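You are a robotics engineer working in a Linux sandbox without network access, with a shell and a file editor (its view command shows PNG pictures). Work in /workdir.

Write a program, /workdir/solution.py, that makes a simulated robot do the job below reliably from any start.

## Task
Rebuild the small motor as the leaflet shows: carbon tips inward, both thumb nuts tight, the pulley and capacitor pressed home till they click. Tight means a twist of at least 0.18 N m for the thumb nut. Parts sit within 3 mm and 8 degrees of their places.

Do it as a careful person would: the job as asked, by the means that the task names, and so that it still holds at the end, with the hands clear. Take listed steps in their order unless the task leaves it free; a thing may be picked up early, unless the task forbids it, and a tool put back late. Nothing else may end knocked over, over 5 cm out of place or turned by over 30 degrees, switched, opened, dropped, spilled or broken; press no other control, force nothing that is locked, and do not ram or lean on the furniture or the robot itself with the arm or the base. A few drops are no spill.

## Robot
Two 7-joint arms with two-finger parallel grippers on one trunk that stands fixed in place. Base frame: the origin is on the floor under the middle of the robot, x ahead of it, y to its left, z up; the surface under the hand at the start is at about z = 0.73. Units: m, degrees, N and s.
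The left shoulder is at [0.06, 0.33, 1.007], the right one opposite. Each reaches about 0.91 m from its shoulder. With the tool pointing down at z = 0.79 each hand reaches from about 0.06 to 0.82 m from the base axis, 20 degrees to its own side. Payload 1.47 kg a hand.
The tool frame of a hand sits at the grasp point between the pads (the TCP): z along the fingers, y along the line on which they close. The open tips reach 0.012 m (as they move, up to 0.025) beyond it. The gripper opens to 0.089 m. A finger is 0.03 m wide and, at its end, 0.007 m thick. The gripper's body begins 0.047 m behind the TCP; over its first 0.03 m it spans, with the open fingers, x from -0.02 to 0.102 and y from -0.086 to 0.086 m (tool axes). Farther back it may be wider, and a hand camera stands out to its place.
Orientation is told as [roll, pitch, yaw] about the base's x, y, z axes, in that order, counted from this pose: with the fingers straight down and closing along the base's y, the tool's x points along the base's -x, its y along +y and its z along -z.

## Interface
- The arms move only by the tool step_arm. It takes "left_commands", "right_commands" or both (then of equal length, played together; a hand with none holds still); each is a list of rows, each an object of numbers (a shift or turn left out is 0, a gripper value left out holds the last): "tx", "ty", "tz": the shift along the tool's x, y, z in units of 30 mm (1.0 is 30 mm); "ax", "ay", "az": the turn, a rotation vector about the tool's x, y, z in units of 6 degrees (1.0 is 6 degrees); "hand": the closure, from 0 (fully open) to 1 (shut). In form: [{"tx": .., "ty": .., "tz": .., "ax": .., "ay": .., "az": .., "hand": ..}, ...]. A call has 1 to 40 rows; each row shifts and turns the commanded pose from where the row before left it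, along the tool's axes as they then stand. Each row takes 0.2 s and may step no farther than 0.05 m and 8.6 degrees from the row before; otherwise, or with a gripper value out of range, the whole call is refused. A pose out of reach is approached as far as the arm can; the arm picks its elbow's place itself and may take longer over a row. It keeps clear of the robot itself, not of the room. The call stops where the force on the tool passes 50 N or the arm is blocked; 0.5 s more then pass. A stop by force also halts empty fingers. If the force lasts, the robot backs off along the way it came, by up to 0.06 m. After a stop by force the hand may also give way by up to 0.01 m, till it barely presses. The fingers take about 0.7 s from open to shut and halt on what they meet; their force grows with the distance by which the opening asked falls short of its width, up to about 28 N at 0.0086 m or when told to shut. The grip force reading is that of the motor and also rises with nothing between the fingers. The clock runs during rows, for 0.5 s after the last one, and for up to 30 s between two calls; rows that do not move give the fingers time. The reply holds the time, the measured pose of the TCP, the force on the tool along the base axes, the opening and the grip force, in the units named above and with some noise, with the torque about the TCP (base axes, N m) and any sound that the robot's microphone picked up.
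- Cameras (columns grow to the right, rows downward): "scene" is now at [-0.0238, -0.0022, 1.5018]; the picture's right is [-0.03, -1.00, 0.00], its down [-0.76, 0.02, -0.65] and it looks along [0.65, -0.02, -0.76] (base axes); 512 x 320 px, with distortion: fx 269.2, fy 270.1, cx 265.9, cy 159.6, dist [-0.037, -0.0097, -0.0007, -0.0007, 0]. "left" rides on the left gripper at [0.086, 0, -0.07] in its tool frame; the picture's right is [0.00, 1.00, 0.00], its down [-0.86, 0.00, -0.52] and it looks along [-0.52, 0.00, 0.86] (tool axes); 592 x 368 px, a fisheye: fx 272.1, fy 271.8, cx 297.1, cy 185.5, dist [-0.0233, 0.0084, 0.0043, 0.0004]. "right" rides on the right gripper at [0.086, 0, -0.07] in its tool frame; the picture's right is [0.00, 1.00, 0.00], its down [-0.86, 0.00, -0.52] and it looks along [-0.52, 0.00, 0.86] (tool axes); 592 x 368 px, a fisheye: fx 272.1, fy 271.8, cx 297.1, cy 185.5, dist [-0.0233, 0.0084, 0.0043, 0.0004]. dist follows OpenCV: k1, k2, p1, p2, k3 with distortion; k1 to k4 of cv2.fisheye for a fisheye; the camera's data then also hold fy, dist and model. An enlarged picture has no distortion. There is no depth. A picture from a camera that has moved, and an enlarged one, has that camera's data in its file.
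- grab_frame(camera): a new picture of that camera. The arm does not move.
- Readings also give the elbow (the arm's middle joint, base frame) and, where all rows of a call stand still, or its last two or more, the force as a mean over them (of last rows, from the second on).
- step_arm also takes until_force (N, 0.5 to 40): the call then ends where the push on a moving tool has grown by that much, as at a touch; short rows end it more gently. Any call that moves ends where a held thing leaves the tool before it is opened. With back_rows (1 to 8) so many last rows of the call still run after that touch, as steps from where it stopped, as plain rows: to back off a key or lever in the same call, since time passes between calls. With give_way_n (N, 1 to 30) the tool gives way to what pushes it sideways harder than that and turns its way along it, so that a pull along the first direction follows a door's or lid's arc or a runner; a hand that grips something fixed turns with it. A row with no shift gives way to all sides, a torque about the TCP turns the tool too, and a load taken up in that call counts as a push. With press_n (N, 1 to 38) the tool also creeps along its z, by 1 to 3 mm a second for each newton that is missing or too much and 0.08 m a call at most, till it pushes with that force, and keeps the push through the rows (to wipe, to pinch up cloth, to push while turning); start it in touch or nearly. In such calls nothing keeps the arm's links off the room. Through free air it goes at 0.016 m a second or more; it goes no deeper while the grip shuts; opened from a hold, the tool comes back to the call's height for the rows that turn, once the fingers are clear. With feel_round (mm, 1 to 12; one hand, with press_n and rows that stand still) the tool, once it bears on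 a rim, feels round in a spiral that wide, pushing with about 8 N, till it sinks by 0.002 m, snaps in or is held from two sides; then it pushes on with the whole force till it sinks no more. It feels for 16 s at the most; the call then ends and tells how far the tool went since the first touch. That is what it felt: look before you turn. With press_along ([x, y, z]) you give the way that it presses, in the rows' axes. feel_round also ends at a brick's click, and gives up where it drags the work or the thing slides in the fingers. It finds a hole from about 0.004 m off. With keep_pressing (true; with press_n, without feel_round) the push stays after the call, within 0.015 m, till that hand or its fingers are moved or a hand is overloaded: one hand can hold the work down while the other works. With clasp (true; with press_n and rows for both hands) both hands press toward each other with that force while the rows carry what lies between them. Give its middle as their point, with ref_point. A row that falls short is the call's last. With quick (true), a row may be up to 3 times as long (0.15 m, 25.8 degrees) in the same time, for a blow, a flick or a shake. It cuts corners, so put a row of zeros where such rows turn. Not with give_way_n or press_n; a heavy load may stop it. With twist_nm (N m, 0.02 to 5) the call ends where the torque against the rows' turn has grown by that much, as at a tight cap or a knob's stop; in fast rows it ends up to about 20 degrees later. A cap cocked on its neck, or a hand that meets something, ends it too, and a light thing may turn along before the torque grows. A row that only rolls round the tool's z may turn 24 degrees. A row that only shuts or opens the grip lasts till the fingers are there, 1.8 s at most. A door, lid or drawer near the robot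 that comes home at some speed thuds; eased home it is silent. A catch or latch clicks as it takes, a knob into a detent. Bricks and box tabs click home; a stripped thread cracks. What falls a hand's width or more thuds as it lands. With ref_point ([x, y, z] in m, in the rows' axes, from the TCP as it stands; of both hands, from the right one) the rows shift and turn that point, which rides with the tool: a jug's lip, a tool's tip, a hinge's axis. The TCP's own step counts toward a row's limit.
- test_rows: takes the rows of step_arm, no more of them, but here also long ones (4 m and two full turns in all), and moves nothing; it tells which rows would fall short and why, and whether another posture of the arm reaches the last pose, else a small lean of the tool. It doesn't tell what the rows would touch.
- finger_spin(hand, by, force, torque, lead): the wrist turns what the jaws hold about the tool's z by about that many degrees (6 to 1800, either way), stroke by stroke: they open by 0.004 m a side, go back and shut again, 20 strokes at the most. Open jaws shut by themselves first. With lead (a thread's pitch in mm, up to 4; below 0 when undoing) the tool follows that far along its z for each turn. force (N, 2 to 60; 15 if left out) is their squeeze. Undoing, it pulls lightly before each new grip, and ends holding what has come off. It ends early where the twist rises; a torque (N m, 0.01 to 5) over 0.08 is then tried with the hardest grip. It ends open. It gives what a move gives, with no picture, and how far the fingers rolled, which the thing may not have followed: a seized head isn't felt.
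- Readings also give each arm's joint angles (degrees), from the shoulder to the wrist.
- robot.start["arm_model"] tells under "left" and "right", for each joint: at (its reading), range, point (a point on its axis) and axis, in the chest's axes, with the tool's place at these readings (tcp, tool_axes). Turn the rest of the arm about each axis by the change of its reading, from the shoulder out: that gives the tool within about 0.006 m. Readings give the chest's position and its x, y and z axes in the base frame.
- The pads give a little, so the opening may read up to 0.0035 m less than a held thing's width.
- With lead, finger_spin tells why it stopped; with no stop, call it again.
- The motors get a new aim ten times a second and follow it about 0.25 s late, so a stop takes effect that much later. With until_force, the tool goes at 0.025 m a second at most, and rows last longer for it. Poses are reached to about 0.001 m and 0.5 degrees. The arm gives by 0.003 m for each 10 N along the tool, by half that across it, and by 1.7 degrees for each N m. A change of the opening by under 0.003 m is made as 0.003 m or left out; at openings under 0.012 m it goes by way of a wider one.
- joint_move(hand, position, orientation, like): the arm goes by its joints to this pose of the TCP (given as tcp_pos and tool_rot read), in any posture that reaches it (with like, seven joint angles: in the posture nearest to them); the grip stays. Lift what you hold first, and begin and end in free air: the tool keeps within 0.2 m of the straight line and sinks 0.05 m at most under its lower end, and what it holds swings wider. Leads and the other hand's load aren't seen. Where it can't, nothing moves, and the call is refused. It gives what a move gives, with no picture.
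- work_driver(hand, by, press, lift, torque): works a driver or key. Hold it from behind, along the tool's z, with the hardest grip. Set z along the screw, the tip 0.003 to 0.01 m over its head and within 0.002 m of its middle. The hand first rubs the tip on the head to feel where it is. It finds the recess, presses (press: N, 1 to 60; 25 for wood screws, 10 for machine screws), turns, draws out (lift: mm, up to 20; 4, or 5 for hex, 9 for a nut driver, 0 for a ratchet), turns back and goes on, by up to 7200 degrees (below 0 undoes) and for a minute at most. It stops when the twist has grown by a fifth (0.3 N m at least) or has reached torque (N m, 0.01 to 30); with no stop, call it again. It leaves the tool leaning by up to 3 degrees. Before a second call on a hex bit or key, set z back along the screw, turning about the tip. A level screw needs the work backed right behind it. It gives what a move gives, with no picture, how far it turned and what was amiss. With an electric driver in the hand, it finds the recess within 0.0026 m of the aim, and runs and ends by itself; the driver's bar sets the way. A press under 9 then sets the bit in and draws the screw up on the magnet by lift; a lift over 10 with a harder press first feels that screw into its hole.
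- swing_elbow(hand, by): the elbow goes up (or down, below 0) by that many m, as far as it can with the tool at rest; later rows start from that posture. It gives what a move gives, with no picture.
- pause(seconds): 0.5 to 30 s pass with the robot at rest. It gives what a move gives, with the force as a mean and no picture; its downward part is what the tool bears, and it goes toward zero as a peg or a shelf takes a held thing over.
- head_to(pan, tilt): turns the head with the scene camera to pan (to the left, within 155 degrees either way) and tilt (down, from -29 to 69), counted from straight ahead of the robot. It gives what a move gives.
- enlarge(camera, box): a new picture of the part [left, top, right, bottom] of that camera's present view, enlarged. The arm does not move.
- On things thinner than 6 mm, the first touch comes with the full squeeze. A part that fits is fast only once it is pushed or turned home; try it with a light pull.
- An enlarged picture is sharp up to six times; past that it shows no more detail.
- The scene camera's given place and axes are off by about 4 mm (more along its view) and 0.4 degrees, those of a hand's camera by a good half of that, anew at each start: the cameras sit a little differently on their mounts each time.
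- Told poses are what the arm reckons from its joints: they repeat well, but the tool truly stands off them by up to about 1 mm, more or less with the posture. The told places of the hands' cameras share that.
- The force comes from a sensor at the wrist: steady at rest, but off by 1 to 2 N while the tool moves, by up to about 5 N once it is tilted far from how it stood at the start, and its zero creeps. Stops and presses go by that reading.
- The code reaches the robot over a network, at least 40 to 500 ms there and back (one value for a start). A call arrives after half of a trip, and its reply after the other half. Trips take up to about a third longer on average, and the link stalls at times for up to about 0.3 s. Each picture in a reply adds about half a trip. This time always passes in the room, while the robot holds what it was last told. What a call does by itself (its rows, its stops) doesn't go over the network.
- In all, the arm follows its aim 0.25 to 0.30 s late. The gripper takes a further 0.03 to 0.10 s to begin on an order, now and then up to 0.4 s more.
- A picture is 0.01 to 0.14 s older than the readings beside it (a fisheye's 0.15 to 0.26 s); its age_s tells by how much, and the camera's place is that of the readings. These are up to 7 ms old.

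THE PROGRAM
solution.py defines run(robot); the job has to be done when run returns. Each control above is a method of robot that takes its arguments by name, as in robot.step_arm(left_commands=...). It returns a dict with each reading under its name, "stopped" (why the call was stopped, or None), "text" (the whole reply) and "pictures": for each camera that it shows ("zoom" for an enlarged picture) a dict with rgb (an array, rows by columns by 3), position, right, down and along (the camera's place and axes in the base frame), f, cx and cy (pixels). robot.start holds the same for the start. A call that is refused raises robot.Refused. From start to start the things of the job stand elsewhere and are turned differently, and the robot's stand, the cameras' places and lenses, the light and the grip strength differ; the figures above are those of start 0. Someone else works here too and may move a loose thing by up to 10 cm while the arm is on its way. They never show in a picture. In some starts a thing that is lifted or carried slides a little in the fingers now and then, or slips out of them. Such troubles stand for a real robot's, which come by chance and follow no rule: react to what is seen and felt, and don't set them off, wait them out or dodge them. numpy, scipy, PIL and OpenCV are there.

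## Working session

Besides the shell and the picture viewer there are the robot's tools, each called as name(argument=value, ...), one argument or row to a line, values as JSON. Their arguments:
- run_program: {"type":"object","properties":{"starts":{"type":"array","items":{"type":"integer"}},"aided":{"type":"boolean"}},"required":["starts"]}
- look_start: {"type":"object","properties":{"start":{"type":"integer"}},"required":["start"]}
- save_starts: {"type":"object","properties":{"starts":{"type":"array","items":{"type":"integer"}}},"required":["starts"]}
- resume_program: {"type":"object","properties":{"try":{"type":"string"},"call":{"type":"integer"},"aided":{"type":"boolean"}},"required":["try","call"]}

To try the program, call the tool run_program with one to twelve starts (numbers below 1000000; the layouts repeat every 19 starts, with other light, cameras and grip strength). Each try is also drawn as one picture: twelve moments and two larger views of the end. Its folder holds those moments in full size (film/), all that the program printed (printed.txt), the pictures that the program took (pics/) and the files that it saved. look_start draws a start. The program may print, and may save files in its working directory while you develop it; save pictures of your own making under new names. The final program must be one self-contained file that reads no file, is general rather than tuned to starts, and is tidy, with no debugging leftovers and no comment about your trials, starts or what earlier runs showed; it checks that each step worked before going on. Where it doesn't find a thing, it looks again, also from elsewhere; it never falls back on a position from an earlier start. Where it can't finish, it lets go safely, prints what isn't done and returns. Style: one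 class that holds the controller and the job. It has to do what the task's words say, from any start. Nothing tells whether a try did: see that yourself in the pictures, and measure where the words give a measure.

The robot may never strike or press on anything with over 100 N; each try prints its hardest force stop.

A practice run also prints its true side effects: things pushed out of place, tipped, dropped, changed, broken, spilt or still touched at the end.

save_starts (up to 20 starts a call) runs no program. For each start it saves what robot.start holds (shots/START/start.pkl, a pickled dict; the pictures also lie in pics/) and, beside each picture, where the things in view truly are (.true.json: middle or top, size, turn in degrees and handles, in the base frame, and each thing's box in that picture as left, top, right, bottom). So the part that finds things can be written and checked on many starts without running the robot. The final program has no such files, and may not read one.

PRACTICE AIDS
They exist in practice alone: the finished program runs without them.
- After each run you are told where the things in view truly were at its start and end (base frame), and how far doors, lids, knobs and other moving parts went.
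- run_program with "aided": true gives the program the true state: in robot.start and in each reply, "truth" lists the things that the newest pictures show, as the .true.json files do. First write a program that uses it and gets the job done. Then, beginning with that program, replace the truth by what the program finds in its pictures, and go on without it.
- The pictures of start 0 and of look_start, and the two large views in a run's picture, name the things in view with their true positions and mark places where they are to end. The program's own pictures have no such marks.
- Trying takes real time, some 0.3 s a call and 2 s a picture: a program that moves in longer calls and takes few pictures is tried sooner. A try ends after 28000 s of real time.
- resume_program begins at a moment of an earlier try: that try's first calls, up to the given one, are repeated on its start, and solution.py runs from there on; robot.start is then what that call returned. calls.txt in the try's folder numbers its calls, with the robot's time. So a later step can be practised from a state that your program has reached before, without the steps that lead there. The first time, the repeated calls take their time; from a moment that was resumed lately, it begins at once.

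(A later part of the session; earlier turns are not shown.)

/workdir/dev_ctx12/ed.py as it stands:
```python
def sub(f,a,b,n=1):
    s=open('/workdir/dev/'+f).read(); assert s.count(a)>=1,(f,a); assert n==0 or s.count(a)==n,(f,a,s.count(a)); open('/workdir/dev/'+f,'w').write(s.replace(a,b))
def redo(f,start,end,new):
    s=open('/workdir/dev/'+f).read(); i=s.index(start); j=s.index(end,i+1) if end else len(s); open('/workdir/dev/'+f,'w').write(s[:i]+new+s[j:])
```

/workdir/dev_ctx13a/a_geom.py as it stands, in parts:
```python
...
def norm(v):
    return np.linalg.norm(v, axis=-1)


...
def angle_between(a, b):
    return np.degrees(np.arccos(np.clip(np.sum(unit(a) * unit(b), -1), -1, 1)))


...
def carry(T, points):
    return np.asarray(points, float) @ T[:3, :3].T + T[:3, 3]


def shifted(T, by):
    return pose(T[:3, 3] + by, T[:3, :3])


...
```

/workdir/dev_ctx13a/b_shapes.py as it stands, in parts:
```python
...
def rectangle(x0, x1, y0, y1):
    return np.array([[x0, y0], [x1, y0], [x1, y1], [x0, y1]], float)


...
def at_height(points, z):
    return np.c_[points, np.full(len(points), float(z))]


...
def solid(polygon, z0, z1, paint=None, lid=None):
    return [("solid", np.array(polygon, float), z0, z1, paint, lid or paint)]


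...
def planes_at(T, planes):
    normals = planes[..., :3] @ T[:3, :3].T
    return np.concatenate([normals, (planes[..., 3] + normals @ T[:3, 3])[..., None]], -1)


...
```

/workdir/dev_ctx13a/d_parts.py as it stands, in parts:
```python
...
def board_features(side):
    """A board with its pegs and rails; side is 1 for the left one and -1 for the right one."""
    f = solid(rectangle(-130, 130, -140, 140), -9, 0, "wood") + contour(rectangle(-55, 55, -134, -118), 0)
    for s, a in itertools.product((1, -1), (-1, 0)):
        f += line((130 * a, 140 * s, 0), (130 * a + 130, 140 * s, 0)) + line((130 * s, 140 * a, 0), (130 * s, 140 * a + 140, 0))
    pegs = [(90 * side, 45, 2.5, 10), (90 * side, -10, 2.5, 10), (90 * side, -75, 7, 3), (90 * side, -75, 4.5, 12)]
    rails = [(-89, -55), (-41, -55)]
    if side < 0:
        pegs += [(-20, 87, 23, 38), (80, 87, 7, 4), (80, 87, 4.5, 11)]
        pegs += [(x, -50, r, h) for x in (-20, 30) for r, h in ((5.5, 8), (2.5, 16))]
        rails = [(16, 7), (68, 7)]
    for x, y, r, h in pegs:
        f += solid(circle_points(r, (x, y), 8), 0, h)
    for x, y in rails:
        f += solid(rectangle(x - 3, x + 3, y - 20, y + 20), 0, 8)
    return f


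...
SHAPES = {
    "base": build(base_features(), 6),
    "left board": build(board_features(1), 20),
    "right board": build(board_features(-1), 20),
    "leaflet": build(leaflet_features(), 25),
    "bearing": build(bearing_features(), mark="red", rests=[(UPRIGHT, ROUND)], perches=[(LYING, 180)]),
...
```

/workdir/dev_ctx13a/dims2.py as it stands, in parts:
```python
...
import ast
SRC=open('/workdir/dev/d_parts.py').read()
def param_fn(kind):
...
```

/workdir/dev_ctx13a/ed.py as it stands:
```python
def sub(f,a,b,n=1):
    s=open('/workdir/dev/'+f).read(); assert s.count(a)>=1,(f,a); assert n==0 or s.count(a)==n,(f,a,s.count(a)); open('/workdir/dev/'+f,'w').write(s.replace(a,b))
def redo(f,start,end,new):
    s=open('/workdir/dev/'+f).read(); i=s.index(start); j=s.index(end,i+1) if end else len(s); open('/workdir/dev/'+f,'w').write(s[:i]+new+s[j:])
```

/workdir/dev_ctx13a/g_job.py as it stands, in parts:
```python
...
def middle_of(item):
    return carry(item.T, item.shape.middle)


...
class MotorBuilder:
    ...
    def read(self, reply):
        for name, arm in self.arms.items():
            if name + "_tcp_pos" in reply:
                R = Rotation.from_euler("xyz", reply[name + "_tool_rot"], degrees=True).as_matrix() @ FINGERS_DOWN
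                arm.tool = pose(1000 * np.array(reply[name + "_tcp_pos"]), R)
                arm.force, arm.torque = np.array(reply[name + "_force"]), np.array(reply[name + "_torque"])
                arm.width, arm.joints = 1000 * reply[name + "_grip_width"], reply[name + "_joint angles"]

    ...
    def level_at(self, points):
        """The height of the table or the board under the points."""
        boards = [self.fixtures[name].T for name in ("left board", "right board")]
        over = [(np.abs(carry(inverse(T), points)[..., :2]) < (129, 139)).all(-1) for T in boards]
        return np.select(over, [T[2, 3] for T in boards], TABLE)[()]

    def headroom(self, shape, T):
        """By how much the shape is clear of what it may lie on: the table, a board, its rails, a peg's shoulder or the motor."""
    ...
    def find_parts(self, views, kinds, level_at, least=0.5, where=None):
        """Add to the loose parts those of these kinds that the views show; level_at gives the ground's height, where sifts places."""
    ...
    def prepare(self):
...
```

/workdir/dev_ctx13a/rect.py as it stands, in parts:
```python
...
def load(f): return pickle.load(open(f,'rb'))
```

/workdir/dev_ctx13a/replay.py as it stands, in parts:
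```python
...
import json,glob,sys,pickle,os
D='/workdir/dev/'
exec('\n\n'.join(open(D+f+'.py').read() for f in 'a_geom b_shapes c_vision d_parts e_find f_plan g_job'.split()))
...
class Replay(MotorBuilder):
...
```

```bash
cd /workdir; cp -r dev dev_ctx14a; python - <<'E'
exec(open('dev/ed.py').read())
sub('d_parts.py','''    rails = [(-89, -55), (-41, -55)]
    if side < 0:
        pegs += [(-20, 87, 23, 38), (80, 87, 7, 4), (80, 87, 4.5, 11)]
        pegs += [(x, -50, r, h) for x in (-20, 30) for r, h in ((5.5, 8), (2.5, 16))]
        rails = [(16, 7), (68, 7)]
''','''    rails = [(-85, -55, 15), (-35, -55, 15)]
    if side < 0:
        pegs += [(-20, 85, 23.5, 39), (75, 85, 7, 4), (75, 85, 4.5, 13)]
        pegs += [(x, -52, r, h) for x in (-25, 25) for r, h in ((5.5, 8), (2.5, 17))]
        rails = [(15, 5, 20), (65, 5, 20)]
''')
sub('d_parts.py','''    for x, y in rails:
        f += solid(rectangle(x - 3, x + 3, y - 20, y + 20), 0, 8)''','''    for x, y, half in rails:
        f += solid(rectangle(x - 3, x + 3, y - half, y + half), 0, 8)''')
E
rm -f /tmp/prep_*.pkl; time python /tmp/w.py 2>&1 | tail -40
```

```text
pegs [[ 500.48 -195.14  747.3 ]
 [ 500.48 -245.14  747.31]] base [555.58  48.43 744.  ]
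419 head [(array([ 497.7, -189.8,  748.1]), 1.04, 6), (array([ 498.7, -240.5,  747.3]), 1.0, 1)]
454 head [(array([ 496.1, -257.6,  739.4]), 0.97, 5)]
   inspect left [ 495.74 -255.41  739.03] -> [ 495.84 -255.26  739.3 ] 0.9 0 | hover [ 499.74 -256.38  744.1 ] -> [ 500.98 -251.6   750.9 ] 1.03
   inspect right [ 498.97 -254.13  734.88] -> [ 504.36 -247.48  747.26] 0.9 0 | hover [ 497.32 -256.17  741.18] -> [ 497.1  -257.22  739.3 ] 1.03
471 head [(array([ 497.3, -257.9,  739.4]), 0.97, 3)]
   inspect left [ 494.9  -265.36  736.2 ] -> [ 495.42 -263.17  739.3 ] 0.99 0 | hover [ 496.12 -257.77  739.56] -> [ 496.91 -259.83  743.61] 1.16
   inspect right [ 497.32 -262.75  732.14] -> [ 498.46 -257.75  739.3 ] 0.99 0 | hover [ 498.14 -256.35  736.29] -> [ 498.72 -257.86  739.3 ] 1.16
492 head [(array([ 497.3, -258. ,  739.4]), 0.97, 3)]
   inspect left [ 496.35 -257.71  739.06] -> [ 496.32 -259.28  741.3 ] 1.22 180 | hover [ 501.86 -257.56  746.75] -> [ 499.66 -259.65  741.3 ] 1.15 | hover [ 497.99 -255.7   741.61] -> [ 497.99 -255.75  741.3 ] 1.28
   inspect right [ 498.32 -254.79  734.96] -> [ 498.25 -257.87  739.3 ] 1.22 0 | hover [ 499.67 -256.55  741.38] -> [ 498.82 -257.4   739.3 ] 1.14 | hover [ 500.58 -255.25  736.43] -> [ 500.98 -255.85  739.3 ] 1.28
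511 head [(array([ 497.3, -257.9,  739.4]), 0.96, 3)]
   inspect left [ 496.13 -265.18  737.13] -> [ 496.34 -263.59  739.3 ] 0.99 0 | hover [ 501.92 -257.53  744.86] -> [ 499.61 -260.33  739.3 ] 1.07 | hover [ 497.93 -256.4   742.16] -> [ 498.07 -256.7   742.99] 1.3
   inspect right [ 498.19 -262.3   733.04] -> [ 498.68 -257.79  739.3 ] 0.97 0 | hover [ 499.59 -256.62  741.33] -> [ 498.79 -257.61  739.3 ] 1.06 | hover [ 500.48 -257.31  738.74] -> [ 500.43 -257.45  739.3 ] 1.3
530 head [(array([ 497.3, -257.9,  739.4]), 0.96, 3)]
   inspect left [ 498.16 -259.84  739.53] -> [ 499.38 -259.88  741.3 ] 1.27 180 | hover [ 500.75 -259.89  741.39] -> [ 500.72 -259.92  741.3 ] 1.19
   inspect right [ 495.28 -257.7   737.21] -> [ 498.1  -257.81  741.3 ] 1.27 180 | hover [ 498.36 -258.56  738.04] -> [ 498.49 -257.83  741.3 ] 1.18
547 head [(array([ 497.3, -257.9,  739.4]), 0.97, 2)]
   inspect left [ 496.8  -259.26  737.15] -> [ 497.93 -260.2   739.3 ] 1.2 0 | hover [ 501.46 -256.08  744.59] -> [ 500.44 -258.95  739.3 ] 1.03
   inspect right [ 495.72 -255.74  734.77] -> [ 498.11 -257.79  739.3 ] 1.18 0 | hover [ 498.67 -256.92  739.82] -> [ 498.56 -257.2   739.3 ] 1.03
562 head [(array([ 497.3, -257.9,  739.4]), 0.97, 2)]
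   inspect left [ 496.57 -259.16  739.02] -> [ 497.69 -260.26  741.3 ] 1.2 180 | hover [ 500.37 -255.09  746.53] -> [ 500.88 -257.92  741.3 ] 1.07 | hover [ 500.16 -259.79  745.44] -> [ 499.78 -260.65  741.3 ] 1.15
   inspect right [ 495.78 -255.65  736.7 ] -> [ 498.04 -257.89  741.3 ] 1.2 180 | hover [ 498.11 -255.92  743.85] -> [ 498.39 -257.25  741.3 ] 1.06 | hover [ 499.1 -257.2  744.2] -> [ 498.76 -257.79  741.3 ] 1.19
579 head [(array([ 499.8, -258.8,  739.3]), 0.94, 2)]
   inspect left [ 499.02 -266.3   737.32] -> [ 499.08 -264.84  739.3 ] 0.98 0 | hover [ 502.66 -255.27  745.15] -> [ 501.1  -249.59  754.94] 1.02
   inspect right [ 500.75 -264.06  732.01] -> [ 500.87 -258.79  739.3 ] 0.98 0 | hover [ 500.59 -256.66  741.69] -> [ 500.95 -258.11  739.3 ] 1.0
595 head [(array([ 499.9, -258.8,  739.3]), 0.95, 2)]
   inspect left [ 499.35 -268.21  734.93] -> [ 499.47 -265.04  739.3 ] 1.0 0 | hover [ 503.68 -259.97  739.73] -> [ 503.41 -259.77  746.33] 1.29
   inspect right [ 501.1  -265.09  730.83] -> [ 501.26 -259.02  739.3 ] 0.99 0 | hover [ 500.79 -258.71  736.71] -> [ 500.77 -258.63  739.3 ] 1.29
real	0m28.027s
user	0m50.447s
sys	0m0.318s
```

```bash
cd /workdir; cat dev/f_plan.py | sed -n 1,321p
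```

```text
# ---------------------------------------------------------------- the gripper and what it must clear

WIDEST = 88.9
CAMERA = pose((86, 0, -70), np.array([[0, -0.856, -0.517], [1, 0, 0], [0, -0.517, 0.856]]))
MARGINS = (1.5, 4, 9, 45)   # by how much the layers of a height map are widened


def fingertip(width):
    """How far the tips reach beyond the TCP at this opening."""
    return np.sqrt(55 ** 2 - (width / 2 - 9) ** 2) - 29.9


def gripper_boxes(width):
    """Boxes (x0, x1, y0, y1, z0, z1) round the fingers, their links, the body, the camera and the wrist."""
    y, tip = width / 2, fingertip(width)
    finger = [(-16, 16, y, y + 7, tip - 40, tip), (-10, 10, y, y + 13, tip - 40, tip - 8),
              (-14, 14, y + 2, y + 17.5, tip - 52, tip - 38), (-8, 8, y + 8, y + 33, tip - 68, tip - 48),
              (-9, 9, y + 24, min(y + 57, 93), -76, tip - 56), (-14, 14, min(14, y + 4), max(26, y + 17), -76, tip - 44)]
    body = [(-23, 29, -53, 53, -70, -46), (-30, 34, -53, 53, -95, -70), (-39, 39, -53, 53, -160, -95),
            (-58, -33, -18, 18, -122, -82), (74, 109, -15, 15, -101, -64), (30, 55, -7, 7, -128, -101), (55, 90, -7, 7, -118, -87),
            (-52, 52, -52, 52, -280, -160)]
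    return np.array(finger + [(x0, x1, -y1, -y0, z0, z1) for x0, x1, y0, y1, z0, z1 in finger] + body)


@functools.cache
def gripper_points(width):
    """Points on those faces of the gripper that can look downward: close-set on the fingers, wider apart on the rest."""
    boxes, fingers, rest = gripper_boxes(width), [], []
    for box in boxes:
        step, points = (4.5, fingers) if box[5] > -40 else (9, rest)
        axes = [np.linspace(a, b, int((b - a) / step + 0.99) + 1) for a, b in box.reshape(3, 2)]
        grid = np.array(list(itertools.product(*axes)))
        grid = grid[(grid[:, 2] == box[5]) | (grid[:, 0] == box[0]) | (grid[:, 0] == box[1])]
        points.append(grid[box_depth(boxes, grid) < 0.1])
    return np.vstack(fingers), np.vstack(rest)


def box_depth(boxes, points):
    """How deep each point lies in the boxes."""
    return np.minimum(points[:, None] - boxes[:, 0::2], boxes[:, 1::2] - points[:, None]).min(2).max(1)


def finger_planes(tool, width):
    boxes = gripper_boxes(width - 1.6)[:13]
    return planes_at(tool, np.array([prism_planes(rectangle(*box[:4]), *box[4:]) for box in boxes]))


def height_map(things, middle, half, floor=TABLE, margins=MARGINS, cell=1.0):
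    """The heights of the things, seen from above round the middle, in one layer for each margin."""
    size = int(2 * half / cell)
    origin = np.asarray(middle[:2]) - half
    heights = np.full((size, size), floor, np.float32)
    for thing in things:
        for planes, corners in zip(planes_at(thing.T, thing.shape.planes), thing.shape.corners):
            spread = (carry(thing.T, corners)[:, :2] - origin) / cell
            (i0, j0), (i1, j1) = (np.clip(bound, 0, size).astype(int) for bound in (spread.min(0), spread.max(0) + 1))
            xs, ys = origin[0] + cell * (np.arange(i0, i1) + 0.5), origin[1] + cell * (np.arange(j0, j1) + 0.5)
            rising = np.where(np.abs(planes[:, 2]) < 1e-4, 1e-4, planes[:, 2])
            bounds = (planes[:, 3] - xs[:, None, None] * planes[:, 0] - ys[:, None] * planes[:, 1]) / rising
            top, bottom = bounds[..., rising > 0].min(2), bounds[..., rising < 0].max(2)
            heights[i0:i1, j0:j1] = np.maximum(heights[i0:i1, j0:j1], np.where(top > bottom, top, floor))
    layers = []
    for margin in margins:
        offsets = cell * np.arange(-int(margin / cell), int(margin / cell) + 1)
        round_off = np.hypot(offsets[:, None], offsets) <= (margin if margin < 20 else np.inf)
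        layers.append(cv2.dilate(heights, round_off.astype(np.uint8)).ravel())
    return SimpleNamespace(origin=origin.astype(np.float32), size=size, cell=cell, layers=np.array(layers))


def height_at(ground, x, y, layers=0):
    i, j = (np.clip((u - start) / ground.cell, 0, ground.size - 1).astype(np.int32) for u, start in zip((x, y), ground.origin))
    return np.take(ground.layers[layers], i * ground.size + j, -1)


def sunk(ground, tools, points, layers=0):
    """How far the tool would have to rise, at each of these poses, for its points to clear the ground."""
    depths = []
    for some in np.array_split(np.asarray(tools, np.float32), len(tools) // 100 + 1):
        x, y, z = some[:, :3, :3].transpose(1, 0, 2) @ points.T.astype(np.float32) + some[:, :3, 3].T[..., None]
        depths.append((height_at(ground, x, y, layers) - z).max(-1))
    return np.concatenate(depths, -1)


# ---------------------------------------------------------------- the arm's reach

LONGEST = 645               # from the shoulder to the wrist joint
SHORTEST = 200              # the same, seen from above


def posture(shoulder, tools):
    """For tool poses: the wrist joint's place, its distance from the shoulder, and the roll of the last joint."""
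    along = tools[..., :3, 2]
    flange = tools[..., :3, 3] - 247 * along
    outward = unit((flange - shoulder) * (1, 1, 0))
    ahead = unit(np.cross(np.cross(outward, Z), along))
    wrist = flange - 76 * ahead
    roll = np.arctan2(np.sum(np.cross(tools[..., :3, 0], ahead) * along, -1), np.sum(ahead * tools[..., :3, 0], -1))
    return wrist, norm(wrist - shoulder), np.degrees(roll)


def tool_at(shoulder, position, along, roll):
    """The tool pose with this place, direction of the fingers and roll of the last joint."""
    outward = unit((position - 247 * along - shoulder) * (1, 1, 0))
    x = turn(along, -roll) @ unit(np.cross(np.cross(outward, Z), along))
    return pose(position, np.c_[x, np.cross(along, x), along])


def easy_joints(shoulder, tool):
    """Roughly the joint angles with which the arm takes this pose with its elbow up and nothing twisted."""
    wrist, stretch, roll = posture(shoulder, tool)
    corner = lambda a, b, c: np.degrees(np.arccos(np.clip((a * a + b * b - c * c) / (2 * a * b), -1, 1)))
    side, out = np.sign(shoulder[1]), wrist - shoulder
    upper, elbow = angle_between(out, Z) - corner(298, stretch, 351) - 10, 202 - corner(298, 351, stretch)
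    azimuth, lean = np.degrees([np.arctan2(out[1], out[0]), np.arctan2(tool[:2, 2] @ unit(out[:2]), -tool[2, 2])])
    return [float(angle) for angle in (-side * azimuth, upper, 0, elbow, 0, 180 - upper - elbow - lean, side * roll)]


def twisted(joints):
    """Whether the arm has drifted into a posture that shortens its reach or brings the elbow down."""
    return joints[1] > 80 or abs(joints[2]) > 90 or abs(joints[4]) > 100


def strain(shoulder, tools, rise=0.0):
    """How awkward these poses are for the arm, which must also get this much higher; infinite if out of reach."""
    wrist, stretch, roll = posture(shoulder, tools)
    stretch, out = np.maximum(stretch, norm(wrist + rise * Z - shoulder)), norm((wrist - shoulder)[..., :2])
    apart = norm((tools[..., :3, 3] - 200 * tools[..., :3, 2] - shoulder * (1, -1, 1))[..., :2])     # from the other shoulder
    cost = np.maximum(stretch - 590, 0) / 25 + (np.maximum(320 - out, 0) + np.maximum(420 - apart, 0)) / 50 + 0.8 * (roll / 150) ** 2
    free = (out > SHORTEST) & (apart > 330) & (wrist[..., 0] > shoulder[0])
    return np.where(free & (stretch < LONGEST) & (np.abs(roll) < 158), cost, np.inf)


def within_reach(shoulder, tool):
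    """The tool pose, drawn in towards the shoulder or pushed out from it as far as need be."""
    inward = unit((shoulder - tool[:3, 3]) * (1, 1, 0))
    for _ in range(6):
        wrist, stretch, _ = posture(shoulder, tool)
        tool = shifted(tool, inward * (max(stretch - LONGEST, 0) - max(SHORTEST - norm((wrist - shoulder)[:2]), 0)))
    return tool


def leaning_out(shoulder, tool, pivot):
    """The tool pose, with its fingers turned outward about the pivot as little as brings it within reach."""
    axis = unit(np.cross(pivot - shoulder, Z))
    tools = [pose(pivot, turn(axis, lean)) @ pose(-pivot) @ tool for lean in np.arange(0, 8, 0.5)]
    return next((T for T in tools if posture(shoulder, T)[1] < LONGEST - 2), tools[-1])


def between(start, end, stride, swing=7.5):
    """Poses along the straight way from start to end, at most stride mm and swing degrees apart."""
    step = difference(end, start)
    count = int(max(norm(step[:3]) / stride, np.degrees(norm(step[3:])) / swing) + 0.999) or 1
    return [nudged(start, step * (k + 1) / count) for k in range(count)]


def rows_through(poses, opening):
    """The rows of step_arm that lead from the first pose through the others."""
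    steps = [inverse(a) @ b for a, b in itertools.pairwise(poses)]
    numbers = [(*step[:3, 3] / 30, *rotvec(step[:3, :3]) / 6, np.clip(1 - opening / WIDEST, 0, 1)) for step in steps]
    return [dict(zip(("tx", "ty", "tz", "ax", "ay", "az", "hand"), map(float, row))) for row in numbers]


# ---------------------------------------------------------------- grasps

def grip(closing, width, low, high, cost=0.0):
    """Two opposite faces, width apart; low and high are corners of the flat or line midway between them."""
    axes = [np.linspace(a, b, int(abs(b - a) / 1.5) + 1) for a, b in zip(low, high)]
    return SimpleNamespace(closing=np.array(closing, float), width=width, cost=cost, points=np.array(list(itertools.product(*axes))))


GRIPS = {
    "bearing": [grip(Y, 30, (0, 0, 0.5), (0, 0, 8.5))],
    "plate": [grip(X, 22, (0, s * 24, 0), (0, s * 45, 5)) for s in (1, -1)]
             + [grip(Y, 22, (s * 24, 0, 0), (s * 49, 0, 5), 1.5) for s in (1, -1)],
    "holder": [grip(X, 12, (0, -11.5, 0.5), (0, 11.5, 14.5)), grip(Y, 30.2, (-3.5, 3.1, 7), (3.5, 3.1, 12), 1.0),
               grip(Z, 16.5, (-5, -11, 8.25), (5, -5, 8.25), 1.0), grip(Z, 14.5, (-5.5, 0, 7.4), (5.5, 11.5, 7.4), 1.0)],
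    "sleeve": [grip(Y, 14, (0, 0, 1), (0, 0, 29)), grip(Z, 30, (-5, -5, 15), (5, 5, 15), 1.0)],
    "stator": [grip(Y, 58, (-23, 0, 11), (23, 0, 35)), grip(Z, 24, (30, -8, 23), (46, 8, 23), 4.0)],
    "rotor": [grip(Y, 10, (0, 0, 94), (0, 0, 140)), grip(Y, 39, (0, 0, 51), (0, 0, 75))],
    "fan": [grip(Y, 54, (0, 0, 0), (0, 0, 10))],
    "bracket": [grip(Y, 44, (-12, 0, 0), (12, 0, 8))] + [grip(turn(Z, a) @ X, 39.8, (0, 0, 8), (0, 0, 13), 1.0) for a in range(0, 180, 30)],
    "washer": [grip(Y, 20, (0, 0, 0), (0, 0, 2))],
    "nut": [grip(Y, 25.6, (0, 0, 6), (0, 0, 15.5)), grip(Z, 16, (-5, -5, 8), (5, 5, 8), 1.0)],
    "capacitor": [grip(Y, 24, (0, 0, 1), (0, 0, 38.5)), grip(Z, 42, (-7, -7, 21), (7, 7, 21), 1.0)],
    "pulley": [grip(Y, 30, (0, 0, 5.5), (0, 0, 20)), grip(Z, 20, (-6, -6, 10), (6, 6, 10), 1.0)],
}
# After how many degrees about its axis a part is as good as before, and the height of those that are alike both ways up.
PERIODS = {"plate": 180, "holder": 360, "stator": 180, "bracket": 180}
REVERSIBLE = {"bearing": 9, "sleeve": 30, "stator": 46, "washer": 2}
REGRASP = 5.0               # the cost of setting a part down to take it anew


def twins(kind, T, step=15):
    """All poses in which the part is the same as at T; of a round one, the first has its y level."""
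    if kind not in PERIODS and norm(T[:2, 2]) > 0.05:
        level = unit(np.cross(Z, T[:3, 2]))
        T = pose(T[:3, 3], np.c_[np.cross(level, T[:3, 2]), level, T[:3, 2]])
    ways = [T] + ([T @ pose(REVERSIBLE[kind] * Z, turn(Y, 180))] if kind in REVERSIBLE else [])
    return np.array([way @ pose(R=turn(Z, a)) for way in ways for a in range(0, 360, PERIODS.get(kind, step))])


@functools.cache
def grasps(kind):
    """All sound ways to hold the part: the tool's pose in the part's frame, the opening, and a cost."""
    found, skin = [], thinned(SHAPES[kind].skin, 600)
    for faces in GRIPS[kind]:
        tip, boxes = fingertip(faces.width), gripper_boxes(faces.width + 1.2)[[0, 2, 6, 8, 12]]
        middle, extent = faces.points.mean(0), norm(np.ptp(faces.points, axis=0))
        endwise, keyed = abs(faces.closing[2]) > 0.5, kind in PERIODS
        leans = (0,) if endwise and not keyed else range(-90, 91, 15) if kind in REVERSIBLE else range(-180, 180, 15)
        for side, lean in itertools.product((1, -1) if keyed or endwise else (1,), leans):
            along = turn(faces.closing, lean) @ (X if endwise else -Z)
            R = np.c_[np.cross(side * faces.closing, along), side * faces.closing, along]
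            flat = (faces.points - middle) @ R
            offsets = (0, -10, 10) if lean % 90 == 0 or keyed else (0, -6, 6, -9.5, 9.5, -13, 13)
            for offset, bite in itertools.product(offsets, (3.5, 4.5, 6, 7.5, 10, 14, 20, 28)):
                x, behind = flat[:, 0] + offset, flat[:, 2].min() + bite - flat[:, 2]
                inward = np.minimum(15.5 - np.abs(x), np.minimum(behind - 1, 38 - behind))
                held = inward > 0
                if inward.max() < 2.4 or bite > np.ptp(flat[:, 2]) + 5:
                    continue
                span = norm(np.ptp(flat[held], axis=0))
                T = pose(middle + R @ (-offset, 0, flat[:, 2].min() + bite - tip), R)
                if span < min(0.3 * extent, 6) or box_depth(boxes, carry(inverse(T), skin)).max() > 0:
                    continue
                weak = 3 * max(0, 1 - inward.max() / 6) + 2.5 * max(0, 1 - span / min(extent, 22))
                cost = faces.cost + weak + 0.03 * abs(offset)
                found.append(SimpleNamespace(T=T, width=faces.width, cost=cost, pivot=faces.points[held].mean(0), grazing=False))
    if kind == "nut":
        found += [reaching_hold(hold, lean) for hold in filter(spins_true, found) for lean in (-6, -3, 3, 6)]
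    return found + [corner_hold(lean) for lean in (-30, 30, 45, 55) if kind == "washer"]


def spins_true(hold):
    """Whether a nut in this hold turns about the tool's axis, with the fingertips clear of the bearing beside it."""
    return hold.T[2, 2] < -0.99 and norm(hold.T[:2, 3] + 20 * hold.T[:2, 2]) < 3 and hold.T[2, 3] - fingertip(hold.width) > 8.5


def reaching_hold(hold, lean):
    """The hold with a slight lean, for a stud that is too far off for an upright hand."""
    T = pose(hold.pivot, turn(Y, lean)) @ pose(-hold.pivot) @ hold.T
    return SimpleNamespace(**{**vars(hold), "T": T, "cost": hold.cost + 2 + abs(lean)})


def corner_hold(lean):
    """A washer that lies flat is too low for the pads' blunt ends, but not for their corners, grazing the ground."""
    R = turn(Y, lean) @ FINGERS_DOWN
    T = pose(2.3 * Z - R @ (-15 * np.sign(R[2, 0]), 0, fingertip(20) - 1), R)
    return SimpleNamespace(T=T, width=20, cost=5.5 if lean > 40 else 8.0, pivot=Z, grazing=True)


def tamping_hold(lean):
    """No true hold, but the fingertips just above a bearing, to both sides of the shaft."""
    R = turn(Y, lean) @ FINGERS_DOWN
    return SimpleNamespace(T=pose(11 * Z - R @ (-15 * np.sign(R[2, 0]), 0, fingertip(17)), R), width=17)


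def rate_poses(tools, width, slack, ground, own, drop=0.0):
    """Costs of tool poses for taking or leaving a part, and how far above its place the part must be let go."""
    lean, roll = np.degrees(np.arcsin(np.clip(tools[:, 2, :2], -1, 1))).T
    cost = 0.7 * (lean / 45) ** 2 + 0.6 * np.maximum(-lean / 45, 0) + (roll / 20) ** 2
    cost[(tools[:, 2, 2] > -0.2) | (np.abs(roll) > 42)] = np.inf
    lift, live = np.zeros(len(tools)), np.isfinite(cost)
    tips = np.array([(x, y * width / 2, fingertip(width)) for x in (-16, 16) for y in (-1, 1)], np.float32)
    live[live] = sunk(ground, tools[live], tips) < drop - 0.6
    (opened, rest), (closed, links) = gripper_points(round(width + 2 * slack)), gripper_points(round(width))
    live[live] = sunk(own, tools[live], np.vstack([opened, rest[rest[:, 2] > -80]])) < 0
    depths = np.maximum(sunk(ground, tools[live], np.vstack([opened, closed]), [0, 1, 2]),
                        sunk(ground, tools[live], np.unique(np.vstack([rest, links]), axis=0), [1, 1, 2]))
    lift[live] = np.maximum(depths[0] + 0.6, 0)
    tight = np.clip(depths[1:] - lift[live], 0, 3) / 3
    cost[live] += np.where(lift[live] <= drop, 0.3 * lift[live] + 1.6 * tight[0] + 0.5 * tight[1], np.inf)
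    return np.where(live, cost, np.inf), lift


def rate_grasps(kind, T, holds, things, shoulders, slacks, drop, rise, misses, near):
    """For each hand and each way to hold the part, the best tool pose with the part at T among the things.

    The open pads pass the part by the first of the slacks that will do; poses like the misses or unlike near cost more."""
    shape, alike = SHAPES[kind], twins(kind, T)
    middle = carry(T, shape.middle)
    ground = height_map(things, middle, 330)
    own = height_map([SimpleNamespace(shape=shape, T=T)], middle, shape.radius + 8, 0.0, (1.5,))
    tools = alike @ np.array([hold.T for hold in holds])[:, None]
    widths = np.array([hold.width for hold in holds])[:, None]
    strains = {}
    for name, shoulder in shoulders.items():
        x, y, z = np.moveaxis(posture(shoulder, tools)[0], -1, 0)
        strains[name] = np.where(height_at(ground, x, y, 3) < z - 60, strain(shoulder, tools, rise), np.inf)
    reached = np.isfinite(np.min(list(strains.values()), 0))
    costs, (lifts, openings) = np.full(reached.shape, np.inf), np.zeros((2, *reached.shape))
    for width, (rank, slack) in itertools.product(np.unique(widths), enumerate(slacks)):
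        chosen = reached & (widths == width) & np.isinf(costs)
        costs[chosen], lifts[chosen] = rate_poses(tools[chosen], width, slack, ground, own, drop)
        costs[chosen] += 0.7 * rank
        openings[chosen] = min(width + 2 * slack, WIDEST)
    totals = {name: costs + strains[name] for name in shoulders}
    for name, total in totals.items():
        for miss in misses:
            alike_miss = (np.abs(tools[..., :3, 1] @ miss.tool[:3, 1]) > 0.9) & (tools[..., :3, 2] @ miss.tool[:3, 2] > 0.95)
            total += (2.0 if name == miss.hand else 1.3) * alike_miss
        if near:
            total += 1.5 * ((name != near.hand) | (np.sum(tools[..., :3, :3] * near.tool[:3, :3], (-1, -2)) < 2.978))
    return [SimpleNamespace(cost=total[i, k], tool=tools[i, k], part=alike[k], lift=lifts[i, k], hold=holds[i], hand=name,
                            opening=openings[i, k], final=False)
            for name, total in totals.items() for i, k in enumerate(total.argmin(1))]


def best_pair(takes, leaves):
    """The cost, taking and leaving of the best pair with the same hand and hold."""
    return min(((a.cost + b.cost + a.hold.cost, a, b) for a, b in zip(takes, leaves)), key=lambda pair: pair[0])


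def detours(stops, leaves):
    """For each hand and hold, the best leaving at one of the stops, with all that is then still to do in its cost."""
    costs = np.array([[option.cost for option in stop] for stop in stops])
    holding, onward = np.array([leave.hold.cost for leave in leaves]), np.array([leave.cost for leave in leaves])
    for _ in range(3):
        totals = costs + (costs + holding + onward).min(1)[:, None] + REGRASP
        onward = np.minimum(onward, totals.min(0))
    return [SimpleNamespace(**{**vars(stops[k][i]), "cost": totals[k, i]}) for i, k in enumerate(totals.argmin(0))]
```

```bash
cd /workdir; python - <<'E'
exec(open('dev/ed.py').read())
redo('g_job.py','    def headroom(self, shape, T):','    def find_parts(self','''    def headroom(self, shape, T, way=Z):
        """By how much the shape is clear of what it may lie on: the table, a board, its rails, a peg's shoulder or the motor.

        A small part lies only on what its middle is over, once it is slid along the way to that height."""
        points = carry(T, shape.skin)
        ground, low = self.level_at(points), points[:, 2].min()
        for item in (*self.fixtures.values(), *self.built):
            for planes, corners in zip(planes_at(item.T, item.shape.planes), item.shape.corners):
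                top, sides = carry(item.T, corners)[:, 2].max(), planes[np.abs(planes[:, 2]) < 0.5]
                if top < low + 9.5 and np.ptp(corners[:, :2], axis=0).max() > 9:
                    probes = np.vstack([carry(T, shape.middle) + (top - low) * way, points])
                    depths = (sides[:, 3] - at_height(probes[:, :2], top) @ sides[:, :3].T).min(1)
                    if shape.radius > 20 or depths[0] > -2:
                        ground = np.where(depths[1:] > 1.8, np.maximum(ground, top), ground)
        return np.min(points[:, 2] - ground)

    def grounded(self, shape, T, way, snap=0.0):
        """T slid along the way till the shape is on what it lies on, if it is in that or less than snap above it."""
        way = np.clip(way / way[2], -1.5, 1.5)
        gap = self.headroom(shape, T, way)
        return shifted(T, -gap * way) if gap < snap else T

''')
E
python /tmp/w.py 2>&1 | tail -30; python - <<'E'
exec(open('/workdir/dev/replay.py').read())
print({k:round(s.radius,1) for k,s in SHAPES.items()})
E
ls runs | tail -14; ls runs/040_start225; head -c 1500 runs/040_start225/*.json
```

```text
pegs [[ 500.48 -195.14  747.3 ]
 [ 500.48 -245.14  747.31]] base [555.58  48.43 744.  ]
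419 head [(array([ 497.7, -189.8,  748.1]), 1.04, 6), (array([ 498.7, -240.5,  747.3]), 1.0, 1)]
454 head [(array([ 496.1, -257.6,  739.4]), 0.97, 5)]
   inspect left [ 495.74 -255.41  739.03] -> [ 495.84 -255.26  739.3 ] 0.9 0 | hover [ 499.74 -256.38  744.1 ] -> [ 500.98 -251.6   750.9 ] 1.03
   inspect right [ 498.97 -254.13  734.88] -> [ 500.88 -251.75  739.3 ] 0.9 0 | hover [ 497.24 -256.42  740.83] -> [ 497.08 -257.23  739.3 ] 1.03
471 head [(array([ 497.3, -257.9,  739.4]), 0.97, 3)]
   inspect left [ 494.9  -265.36  736.2 ] -> [ 495.42 -263.17  739.3 ] 0.99 0 | hover [ 496.12 -257.77  739.56] -> [ 496.91 -259.83  743.61] 1.16
   inspect right [ 497.32 -262.75  732.14] -> [ 498.46 -257.75  739.3 ] 0.99 0 | hover [ 498.14 -256.35  736.29] -> [ 498.72 -257.86  739.3 ] 1.16
492 head [(array([ 497.3, -258. ,  739.4]), 0.97, 3)]
   inspect left [ 496.35 -257.71  739.06] -> [ 496.32 -259.28  741.3 ] 1.22 180 | hover [ 501.86 -257.56  746.75] -> [ 499.66 -259.65  741.3 ] 1.15 | hover [ 497.99 -255.7   741.61] -> [ 497.99 -255.75  741.3 ] 1.28
   inspect right [ 498.32 -254.79  734.96] -> [ 498.25 -257.87  739.3 ] 1.22 0 | hover [ 499.67 -256.55  741.38] -> [ 498.82 -257.4   739.3 ] 1.14 | hover [ 500.58 -255.25  736.43] -> [ 500.98 -255.85  739.3 ] 1.28
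511 head [(array([ 497.3, -257.9,  739.4]), 0.96, 3)]
   inspect left [ 496.13 -265.18  737.13] -> [ 496.34 -263.59  739.3 ] 0.99 0 | hover [ 501.92 -257.53  744.86] -> [ 499.61 -260.33  739.3 ] 1.07 | hover [ 497.93 -256.4   742.16] -> [ 498.07 -256.7   742.99] 1.3
   inspect right [ 498.19 -262.3   733.04] -> [ 498.68 -257.79  739.3 ] 0.97 0 | hover [ 499.59 -256.62  741.33] -> [ 498.79 -257.61  739.3 ] 1.06 | hover [ 500.48 -257.31  738.74] -> [ 500.43 -257.45  739.3 ] 1.3
530 head [(array([ 497.3, -257.9,  739.4]), 0.96, 3)]
   inspect left [ 498.16 -259.84  739.53] -> [ 499.38 -259.88  741.3 ] 1.27 180 | hover [ 500.75 -259.89  741.39] -> [ 500.72 -259.92  741.3 ] 1.19
   inspect right [ 495.28 -257.7   737.21] -> [ 498.1  -257.81  741.3 ] 1.27 180 | hover [ 498.36 -258.56  738.04] -> [ 498.49 -257.83  741.3 ] 1.18
547 head [(array([ 497.3, -257.9,  739.4]), 0.97, 2)]
   inspect left [ 496.8  -259.26  737.15] -> [ 497.93 -260.2   739.3 ] 1.2 0 | hover [ 501.46 -256.08  744.59] -> [ 500.44 -258.95  739.3 ] 1.03
   inspect right [ 495.72 -255.74  734.77] -> [ 498.11 -257.79  739.3 ] 1.18 0 | hover [ 498.67 -256.92  739.82] -> [ 498.56 -257.2   739.3 ] 1.03
562 head [(array([ 497.3, -257.9,  739.4]), 0.97, 2)]
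   inspect left [ 496.57 -259.16  739.02] -> [ 497.69 -260.26  741.3 ] 1.2 180 | hover [ 500.37 -255.09  746.53] -> [ 500.88 -257.92  741.3 ] 1.07 | hover [ 500.16 -259.79  745.44] -> [ 499.78 -260.65  741.3 ] 1.15
   inspect right [ 495.78 -255.65  736.7 ] -> [ 498.04 -257.89  741.3 ] 1.2 180 | hover [ 498.11 -255.92  743.85] -> [ 498.39 -257.25  741.3 ] 1.06 | hover [ 499.1 -257.2  744.2] -> [ 498.76 -257.79  741.3 ] 1.19
579 head [(array([ 499.8, -258.8,  739.3]), 0.94, 2)]
   inspect left [ 499.02 -266.3   737.32] -> [ 499.08 -264.84  739.3 ] 0.98 0 | hover [ 502.66 -255.27  745.15] -> [ 501.1  -249.59  754.94] 1.02
   inspect right [ 500.75 -264.06  732.01] -> [ 500.87 -258.79  739.3 ] 0.98 0 | hover [ 500.59 -256.66  741.69] -> [ 500.95 -258.11  739.3 ] 1.0
595 head [(array([ 499.9, -258.8,  739.3]), 0.95, 2)]
   inspect left [ 499.35 -268.21  734.93] -> [ 499.47 -265.04  739.3 ] 1.0 0 | hover [ 503.68 -259.97  739.73] -> [ 503.41 -259.77  746.33] 1.29
   inspect right [ 501.1  -265.09  730.83] -> [ 501.26 -259.02  739.3 ] 0.99 0 | hover [ 500.79 -258.71  736.71] -> [ 500.77 -258.63  739.3 ] 1.29
{'base': np.float64(113.5), 'left board': np.float64(191.3), 'right board': np.float64(192.6), 'leaflet': np.float64(268.9), 'bearing': np.float64(15.5), 'plate': np.float64(51.4), 'holder': np.float64(18.3), 'sleeve': np.float64(16.4), 'stator': np.float64(50.1), 'rotor': np.float64(69.8), 'fan': np.float64(27.6), 'bracket': np.float64(52.0), 'washer': np.float64(9.8), 'nut': np.float64(14.8), 'capacitor': np.float64(23.8), 'pulley': np.float64(17.7)}
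039_start222
040_start223
040_start224
040_start225
040_start226
040_start227
040_start228
040_start229
040_start230
040_start231
040_start232
040_start233
040_start234
041_start232
calls.txt
film
film.png
pics
printed.txt
solution.pyhead: cannot open 'runs/040_start225/*.json' for reading: No such file or directory
```

```bash
cd /workdir; nproc; cat > /tmp/cmp.py <<'E'
import sys,pickle
src,run=sys.argv[1:3]
code=open('/workdir/dev/replay.py').read().replace("D='/workdir/dev/'",f"D='/workdir/{src}/'")
exec(code)
b=Replay(run); b.prepare()
pickle.dump(([(p.kind,middle_of(p),p.score,angle_between(p.T[:3,2],Z)) for p in b.loose],{n:x.T for n,x in b.fixtures.items()}),open(f'/tmp/cmp_{src}_{run}.pkl','wb'))
E
time (for s in 223 224 225 226 227 228 229 230 231 232 233 234; do for d in dev dev_ctx14a; do echo $d 040_start$s; done; done | OMP_NUM_THREADS=1 OPENBLAS_NUM_THREADS=1 timeout 560 xargs -P 4 -L1 python /tmp/cmp.py); ls /tmp/cmp_*.pkl | wc -l
```

```text
2
0Traceback (most recent call last):
  File "/tmp/cmp.py", line 5, in <module>
    b=Replay(run); b.prepare()
  File "<string>", line 13, in __init__
  File "<string>", line 7, in pic
FileNotFoundError: [Errno 2] No such file or directory: '/workdir/runs/<function run at 0x7fe90ff1d1c0>/pics/000_left.json'
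Traceback (most recent call last):
  File "/tmp/cmp.py", line 5, in <module>
    b=Replay(run); b.prepare()
  File "<string>", line 13, in __init__
  File "<string>", line 7, in pic
FileNotFoundError: [Errno 2] No such file or directory: '/workdir/runs/<function run at 0x7f9bfcb251c0>/pics/000_left.json'
Traceback (most recent call last):
  File "/tmp/cmp.py", line 5, in <module>
    b=Replay(run); b.prepare()
  File "<string>", line 13, in __init__
  File "<string>", line 7, in pic
FileNotFoundError: [Errno 2] No such file or directory: '/workdir/runs/<function run at 0x7fb2bd651260>/pics/000_left.json'
Traceback (most recent call last):
  File "/tmp/cmp.py", line 5, in <module>
    b=Replay(run); b.prepare()
  File "<string>", line 13, in __init__
  File "<string>", line 7, in pic
FileNotFoundError: [Errno 2] No such file or directory: '/workdir/runs/<function run at 0x7fc6659bd260>/pics/000_left.json'
Traceback (most recent call last):
  File "/tmp/cmp.py", line 5, in <module>
    b=Replay(run); b.prepare()
  File "<string>", line 13, in __init__
  File "<string>", line 7, in pic
FileNotFoundError: [Errno 2] No such file or directory: '/workdir/runs/<function run at 0x7efd907111c0>/pics/000_left.json'
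Traceback (most recent call last):
  File "/tmp/cmp.py", line 5, in <module>
    b=Replay(run); b.prepare()
  File "<string>", line 13, in __init__
  File "<string>", line 7, in pic
FileNotFoundError: [Errno 2] No such file or directory: '/workdir/runs/<function run at 0x7f5db94391c0>/pics/000_left.json'
Traceback (most recent call last):
  File "/tmp/cmp.py", line 5, in <module>
    b=Replay(run); b.prepare()
  File "<string>", line 13, in __init__
  File "<string>", line 7, in pic
FileNotFoundError: [Errno 2] No such file or directory: '/workdir/runs/<function run at 0x7f18ae2cd260>/pics/000_left.json'
Traceback (most recent call last):
  File "/tmp/cmp.py", line 5, in <module>
    b=Replay(run); b.prepare()
  File "<string>", line 13, in __init__
  File "<string>", line 7, in pic
FileNotFoundError: [Errno 2] No such file or directory: '/workdir/runs/<function run at 0x7f18166d9260>/pics/000_left.json'
Traceback (most recent call last):
  File "/tmp/cmp.py", line 5, in <module>
    b=Replay(run); b.prepare()
  File "<string>", line 13, in __init__
  File "<string>", line 7, in pic
FileNotFoundError: [Errno 2] No such file or directory: '/workdir/runs/<function run at 0x7f003f12d1c0>/pics/000_left.json'
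Traceback (most recent call last):
  File "/tmp/cmp.py", line 5, in <module>
    b=Replay(run); b.prepare()
  File "<string>", line 13, in __init__
  File "<string>", line 7, in pic
FileNotFoundError: [Errno 2] No such file or directory: '/workdir/runs/<function run at 0x7f05fe7f5260>/pics/000_left.json'
Traceback (most recent call last):
  File "/tmp/cmp.py", line 5, in <module>
    b=Replay(run); b.prepare()
  File "<string>", line 13, in __init__
  File "<string>", line 7, in pic
FileNotFoundError: [Errno 2] No such file or directory: '/workdir/runs/<function run at 0x7efe4c6cd1c0>/pics/000_left.json'
Traceback (most recent call last):
  File "/tmp/cmp.py", line 5, in <module>
    b=Replay(run); b.prepare()
  File "<string>", line 13, in __init__
  File "<string>", line 7, in pic
FileNotFoundError: [Errno 2] No such file or directory: '/workdir/runs/<function run at 0x7f5fc76d9260>/pics/000_left.json'
Traceback (most recent call last):
  File "/tmp/cmp.py", line 5, in <module>
    b=Replay(run); b.prepare()
  File "<string>", line 13, in __init__
  File "<string>", line 7, in pic
FileNotFoundError: [Errno 2] No such file or directory: '/workdir/runs/<function run at 0x7f3354b2d1c0>/pics/000_left.json'
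Traceback (most recent call last):
  File "/tmp/cmp.py", line 5, in <module>
    b=Replay(run); b.prepare()
  File "<string>", line 13, in __init__
  File "<string>", line 7, in pic
FileNotFoundError: [Errno 2] No such file or directory: '/workdir/runs/<function run at 0x7f3866d25260>/pics/000_left.json'
Traceback (most recent call last):
  File "/tmp/cmp.py", line 5, in <module>
    b=Replay(run); b.prepare()
  File "<string>", line 13, in __init__
  File "<string>", line 7, in pic
FileNotFoundError: [Errno 2] No such file or directory: '/workdir/runs/<function run at 0x7f99693211c0>/pics/000_left.json'
Traceback (most recent call last):
  File "/tmp/cmp.py", line 5, in <module>
    b=Replay(run); b.prepare()
  File "<string>", line 13, in __init__
  File "<string>", line 7, in pic
FileNotFoundError: [Errno 2] No such file or directory: '/workdir/runs/<function run at 0x7ff199355260>/pics/000_left.json'
Traceback (most recent call last):
  File "/tmp/cmp.py", line 5, in <module>
    b=Replay(run); b.prepare()
  File "<string>", line 13, in __init__
  File "<string>", line 7, in pic
FileNotFoundError: [Errno 2] No such file or directory: '/workdir/runs/<function run at 0x7f1982f311c0>/pics/000_left.json'
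Traceback (most recent call last):
  File "/tmp/cmp.py", line 5, in <module>
    b=Replay(run); b.prepare()
  File "<string>", line 13, in __init__
  File "<string>", line 7, in pic
FileNotFoundError: [Errno 2] No such file or directory: '/workdir/runs/<function run at 0x7f69bf849260>/pics/000_left.json'
Traceback (most recent call last):
  File "/tmp/cmp.py", line 5, in <module>
    b=Replay(run); b.prepare()
  File "<string>", line 13, in __init__
  File "<string>", line 7, in pic
FileNotFoundError: [Errno 2] No such file or directory: '/workdir/runs/<function run at 0x7fdc10d2d1c0>/pics/000_left.json'
Traceback (most recent call last):
  File "/tmp/cmp.py", line 5, in <module>
    b=Replay(run); b.prepare()
  File "<string>", line 13, in __init__
  File "<string>", line 7, in pic
FileNotFoundError: [Errno 2] No such file or directory: '/workdir/runs/<function run at 0x7efdc4cd9260>/pics/000_left.json'
Traceback (most recent call last):
  File "/tmp/cmp.py", line 5, in <module>
    b=Replay(run); b.prepare()
  File "<string>", line 13, in __init__
  File "<string>", line 7, in pic
FileNotFoundError: [Errno 2] No such file or directory: '/workdir/runs/<function run at 0x7fefafe4d1c0>/pics/000_left.json'
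Traceback (most recent call last):
  File "/tmp/cmp.py", line 5, in <module>
    b=Replay(run); b.prepare()
  File "<string>", line 13, in __init__
  File "<string>", line 7, in pic
FileNotFoundError: [Errno 2] No such file or directory: '/workdir/runs/<function run at 0x7fc87103d260>/pics/000_left.json'
Traceback (most recent call last):
  File "/tmp/cmp.py", line 5, in <module>
    b=Replay(run); b.prepare()
  File "<string>", line 13, in __init__
  File "<string>", line 7, in pic
FileNotFoundError: [Errno 2] No such file or directory: '/workdir/runs/<function run at 0x7f87f28cd1c0>/pics/000_left.json'
Traceback (most recent call last):
  File "/tmp/cmp.py", line 5, in <module>
    b=Replay(run); b.prepare()
  File "<string>", line 13, in __init__
  File "<string>", line 7, in pic
FileNotFoundError: [Errno 2] No such file or directory: '/workdir/runs/<function run at 0x7f99d9131260>/pics/000_left.json'

real	0m5.222s
user	0m9.289s
sys	0m1.045s
ls: cannot access '/tmp/cmp_*.pkl': No such file or directory
```

```bash
cd /workdir; cat > /tmp/cmp.py <<'E'
import sys,pickle
src_,run_=sys.argv[1:3]
code=open('/workdir/dev/replay.py').read().replace("D='/workdir/dev/'",f"D='/workdir/{src_}/'")
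exec(code)
b=Replay(run_); b.prepare()
pickle.dump(([(p.kind,middle_of(p),p.score,angle_between(p.T[:3,2],Z)) for p in b.loose],{n:x.T for n,x in b.fixtures.items()}),open(f'/tmp/cmp_{src_}_{run_}.pkl','wb'))
E
time (for s in 223 224 225 226 227 228; do for d in dev dev_ctx14a; do echo $d 040_start$s; done; done | OMP_NUM_THREADS=1 OPENBLAS_NUM_THREADS=1 timeout 560 xargs -P 2 -L1 python /tmp/cmp.py 2>&1 | tail -5); ls /tmp/cmp_*.pkl | wc -l
```

```text
12
real	6m4.377s
user	11m56.745s
sys	0m2.502s
```

```bash
cd /workdir; python - <<'E'
import pickle,numpy as np
np.set_printoptions(suppress=True,precision=1,linewidth=200)
for s in range(223,229):
    (new,fn),(old,fo)=[pickle.load(open(f'/tmp/cmp_{d}_040_start{s}.pkl','rb')) for d in('dev','dev_ctx14a')]
    print(s,len(new),len(old),'boards',[np.round(fn[n][:3,3]-fo[n][:3,3],1) for n in('left board','right board')],'washers',[(p[1],round(p[2],2)) for p in new if p[0]=='washer'])
    for k,m,sc,a in new:
        o=min((q for q in old if q[0]==k),key=lambda q:np.linalg.norm(q[1]-m),default=None)
        if o is None or np.linalg.norm(o[1]-m)>1.0: print('   ',k,m,round(sc,2),round(a),'old',o and (o[1],round(o[2],2),round(o[3])))
E
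```

```text
223 19 19 boards [array([-0., -0.,  0.]), array([ 0.1,  0. , -0. ])] washers [(array([ 592.4, -231.6,  748. ]), 0.84), (array([ 592.3, -280.4,  748.2]), 0.83)]
224 19 19 boards [array([-0.,  0.,  0.]), array([ 0.,  0., -0.])] washers [(array([ 499.9, -268.9,  748.6]), 1.03), (array([ 496.8, -319. ,  748.1]), 0.96)]
225 19 19 boards [array([0., 0., 0.]), array([ 0.,  0., -0.])] washers [(array([ 498.1, -190.1,  749.2]), 1.01), (array([ 422.1, -169.8,  740.2]), 0.73)]
226 19 19 boards [array([-0.,  0.,  0.]), array([ 0.,  0., -0.])] washers [(array([ 498.3, -173.4,  748.2]), 1.0), (array([ 503.5, -223.4,  747.7]), 0.98)]
227 19 19 boards [array([-0.,  0.,  0.]), array([ 0., -0., -0.])] washers [(array([ 642.9, -108. ,  748.2]), 0.95), (array([ 648.7, -157.2,  749.4]), 0.85)]
228 19 19 boards [array([-0., -0.,  0.]), array([-0.1, -0. ,  0. ])] washers [(array([ 528.7, -240.4,  748.7]), 0.99), (array([ 529.1, -290.9,  747.5]), 0.83)]
```

```bash
cd /workdir; wc -l runs/040_start225/calls.txt; head -5 runs/040_start225/calls.txt | cut -c1-300; cat runs/040_start225/printed.txt | head -20; awk '{print $2,$3,$4}' runs/040_start225/calls.txt | head -3; grep -ci "stop" runs/040_start225/calls.txt
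```

```text
836 runs/040_start225/calls.txt
1 8.7 s step_arm
2 11.1 s step_arm
3 19.9 s step_arm
4 22.6 s step_arm
5 24.6 s joint_move
8.7 s step_arm
11.1 s step_arm
19.9 s step_arm
0
```

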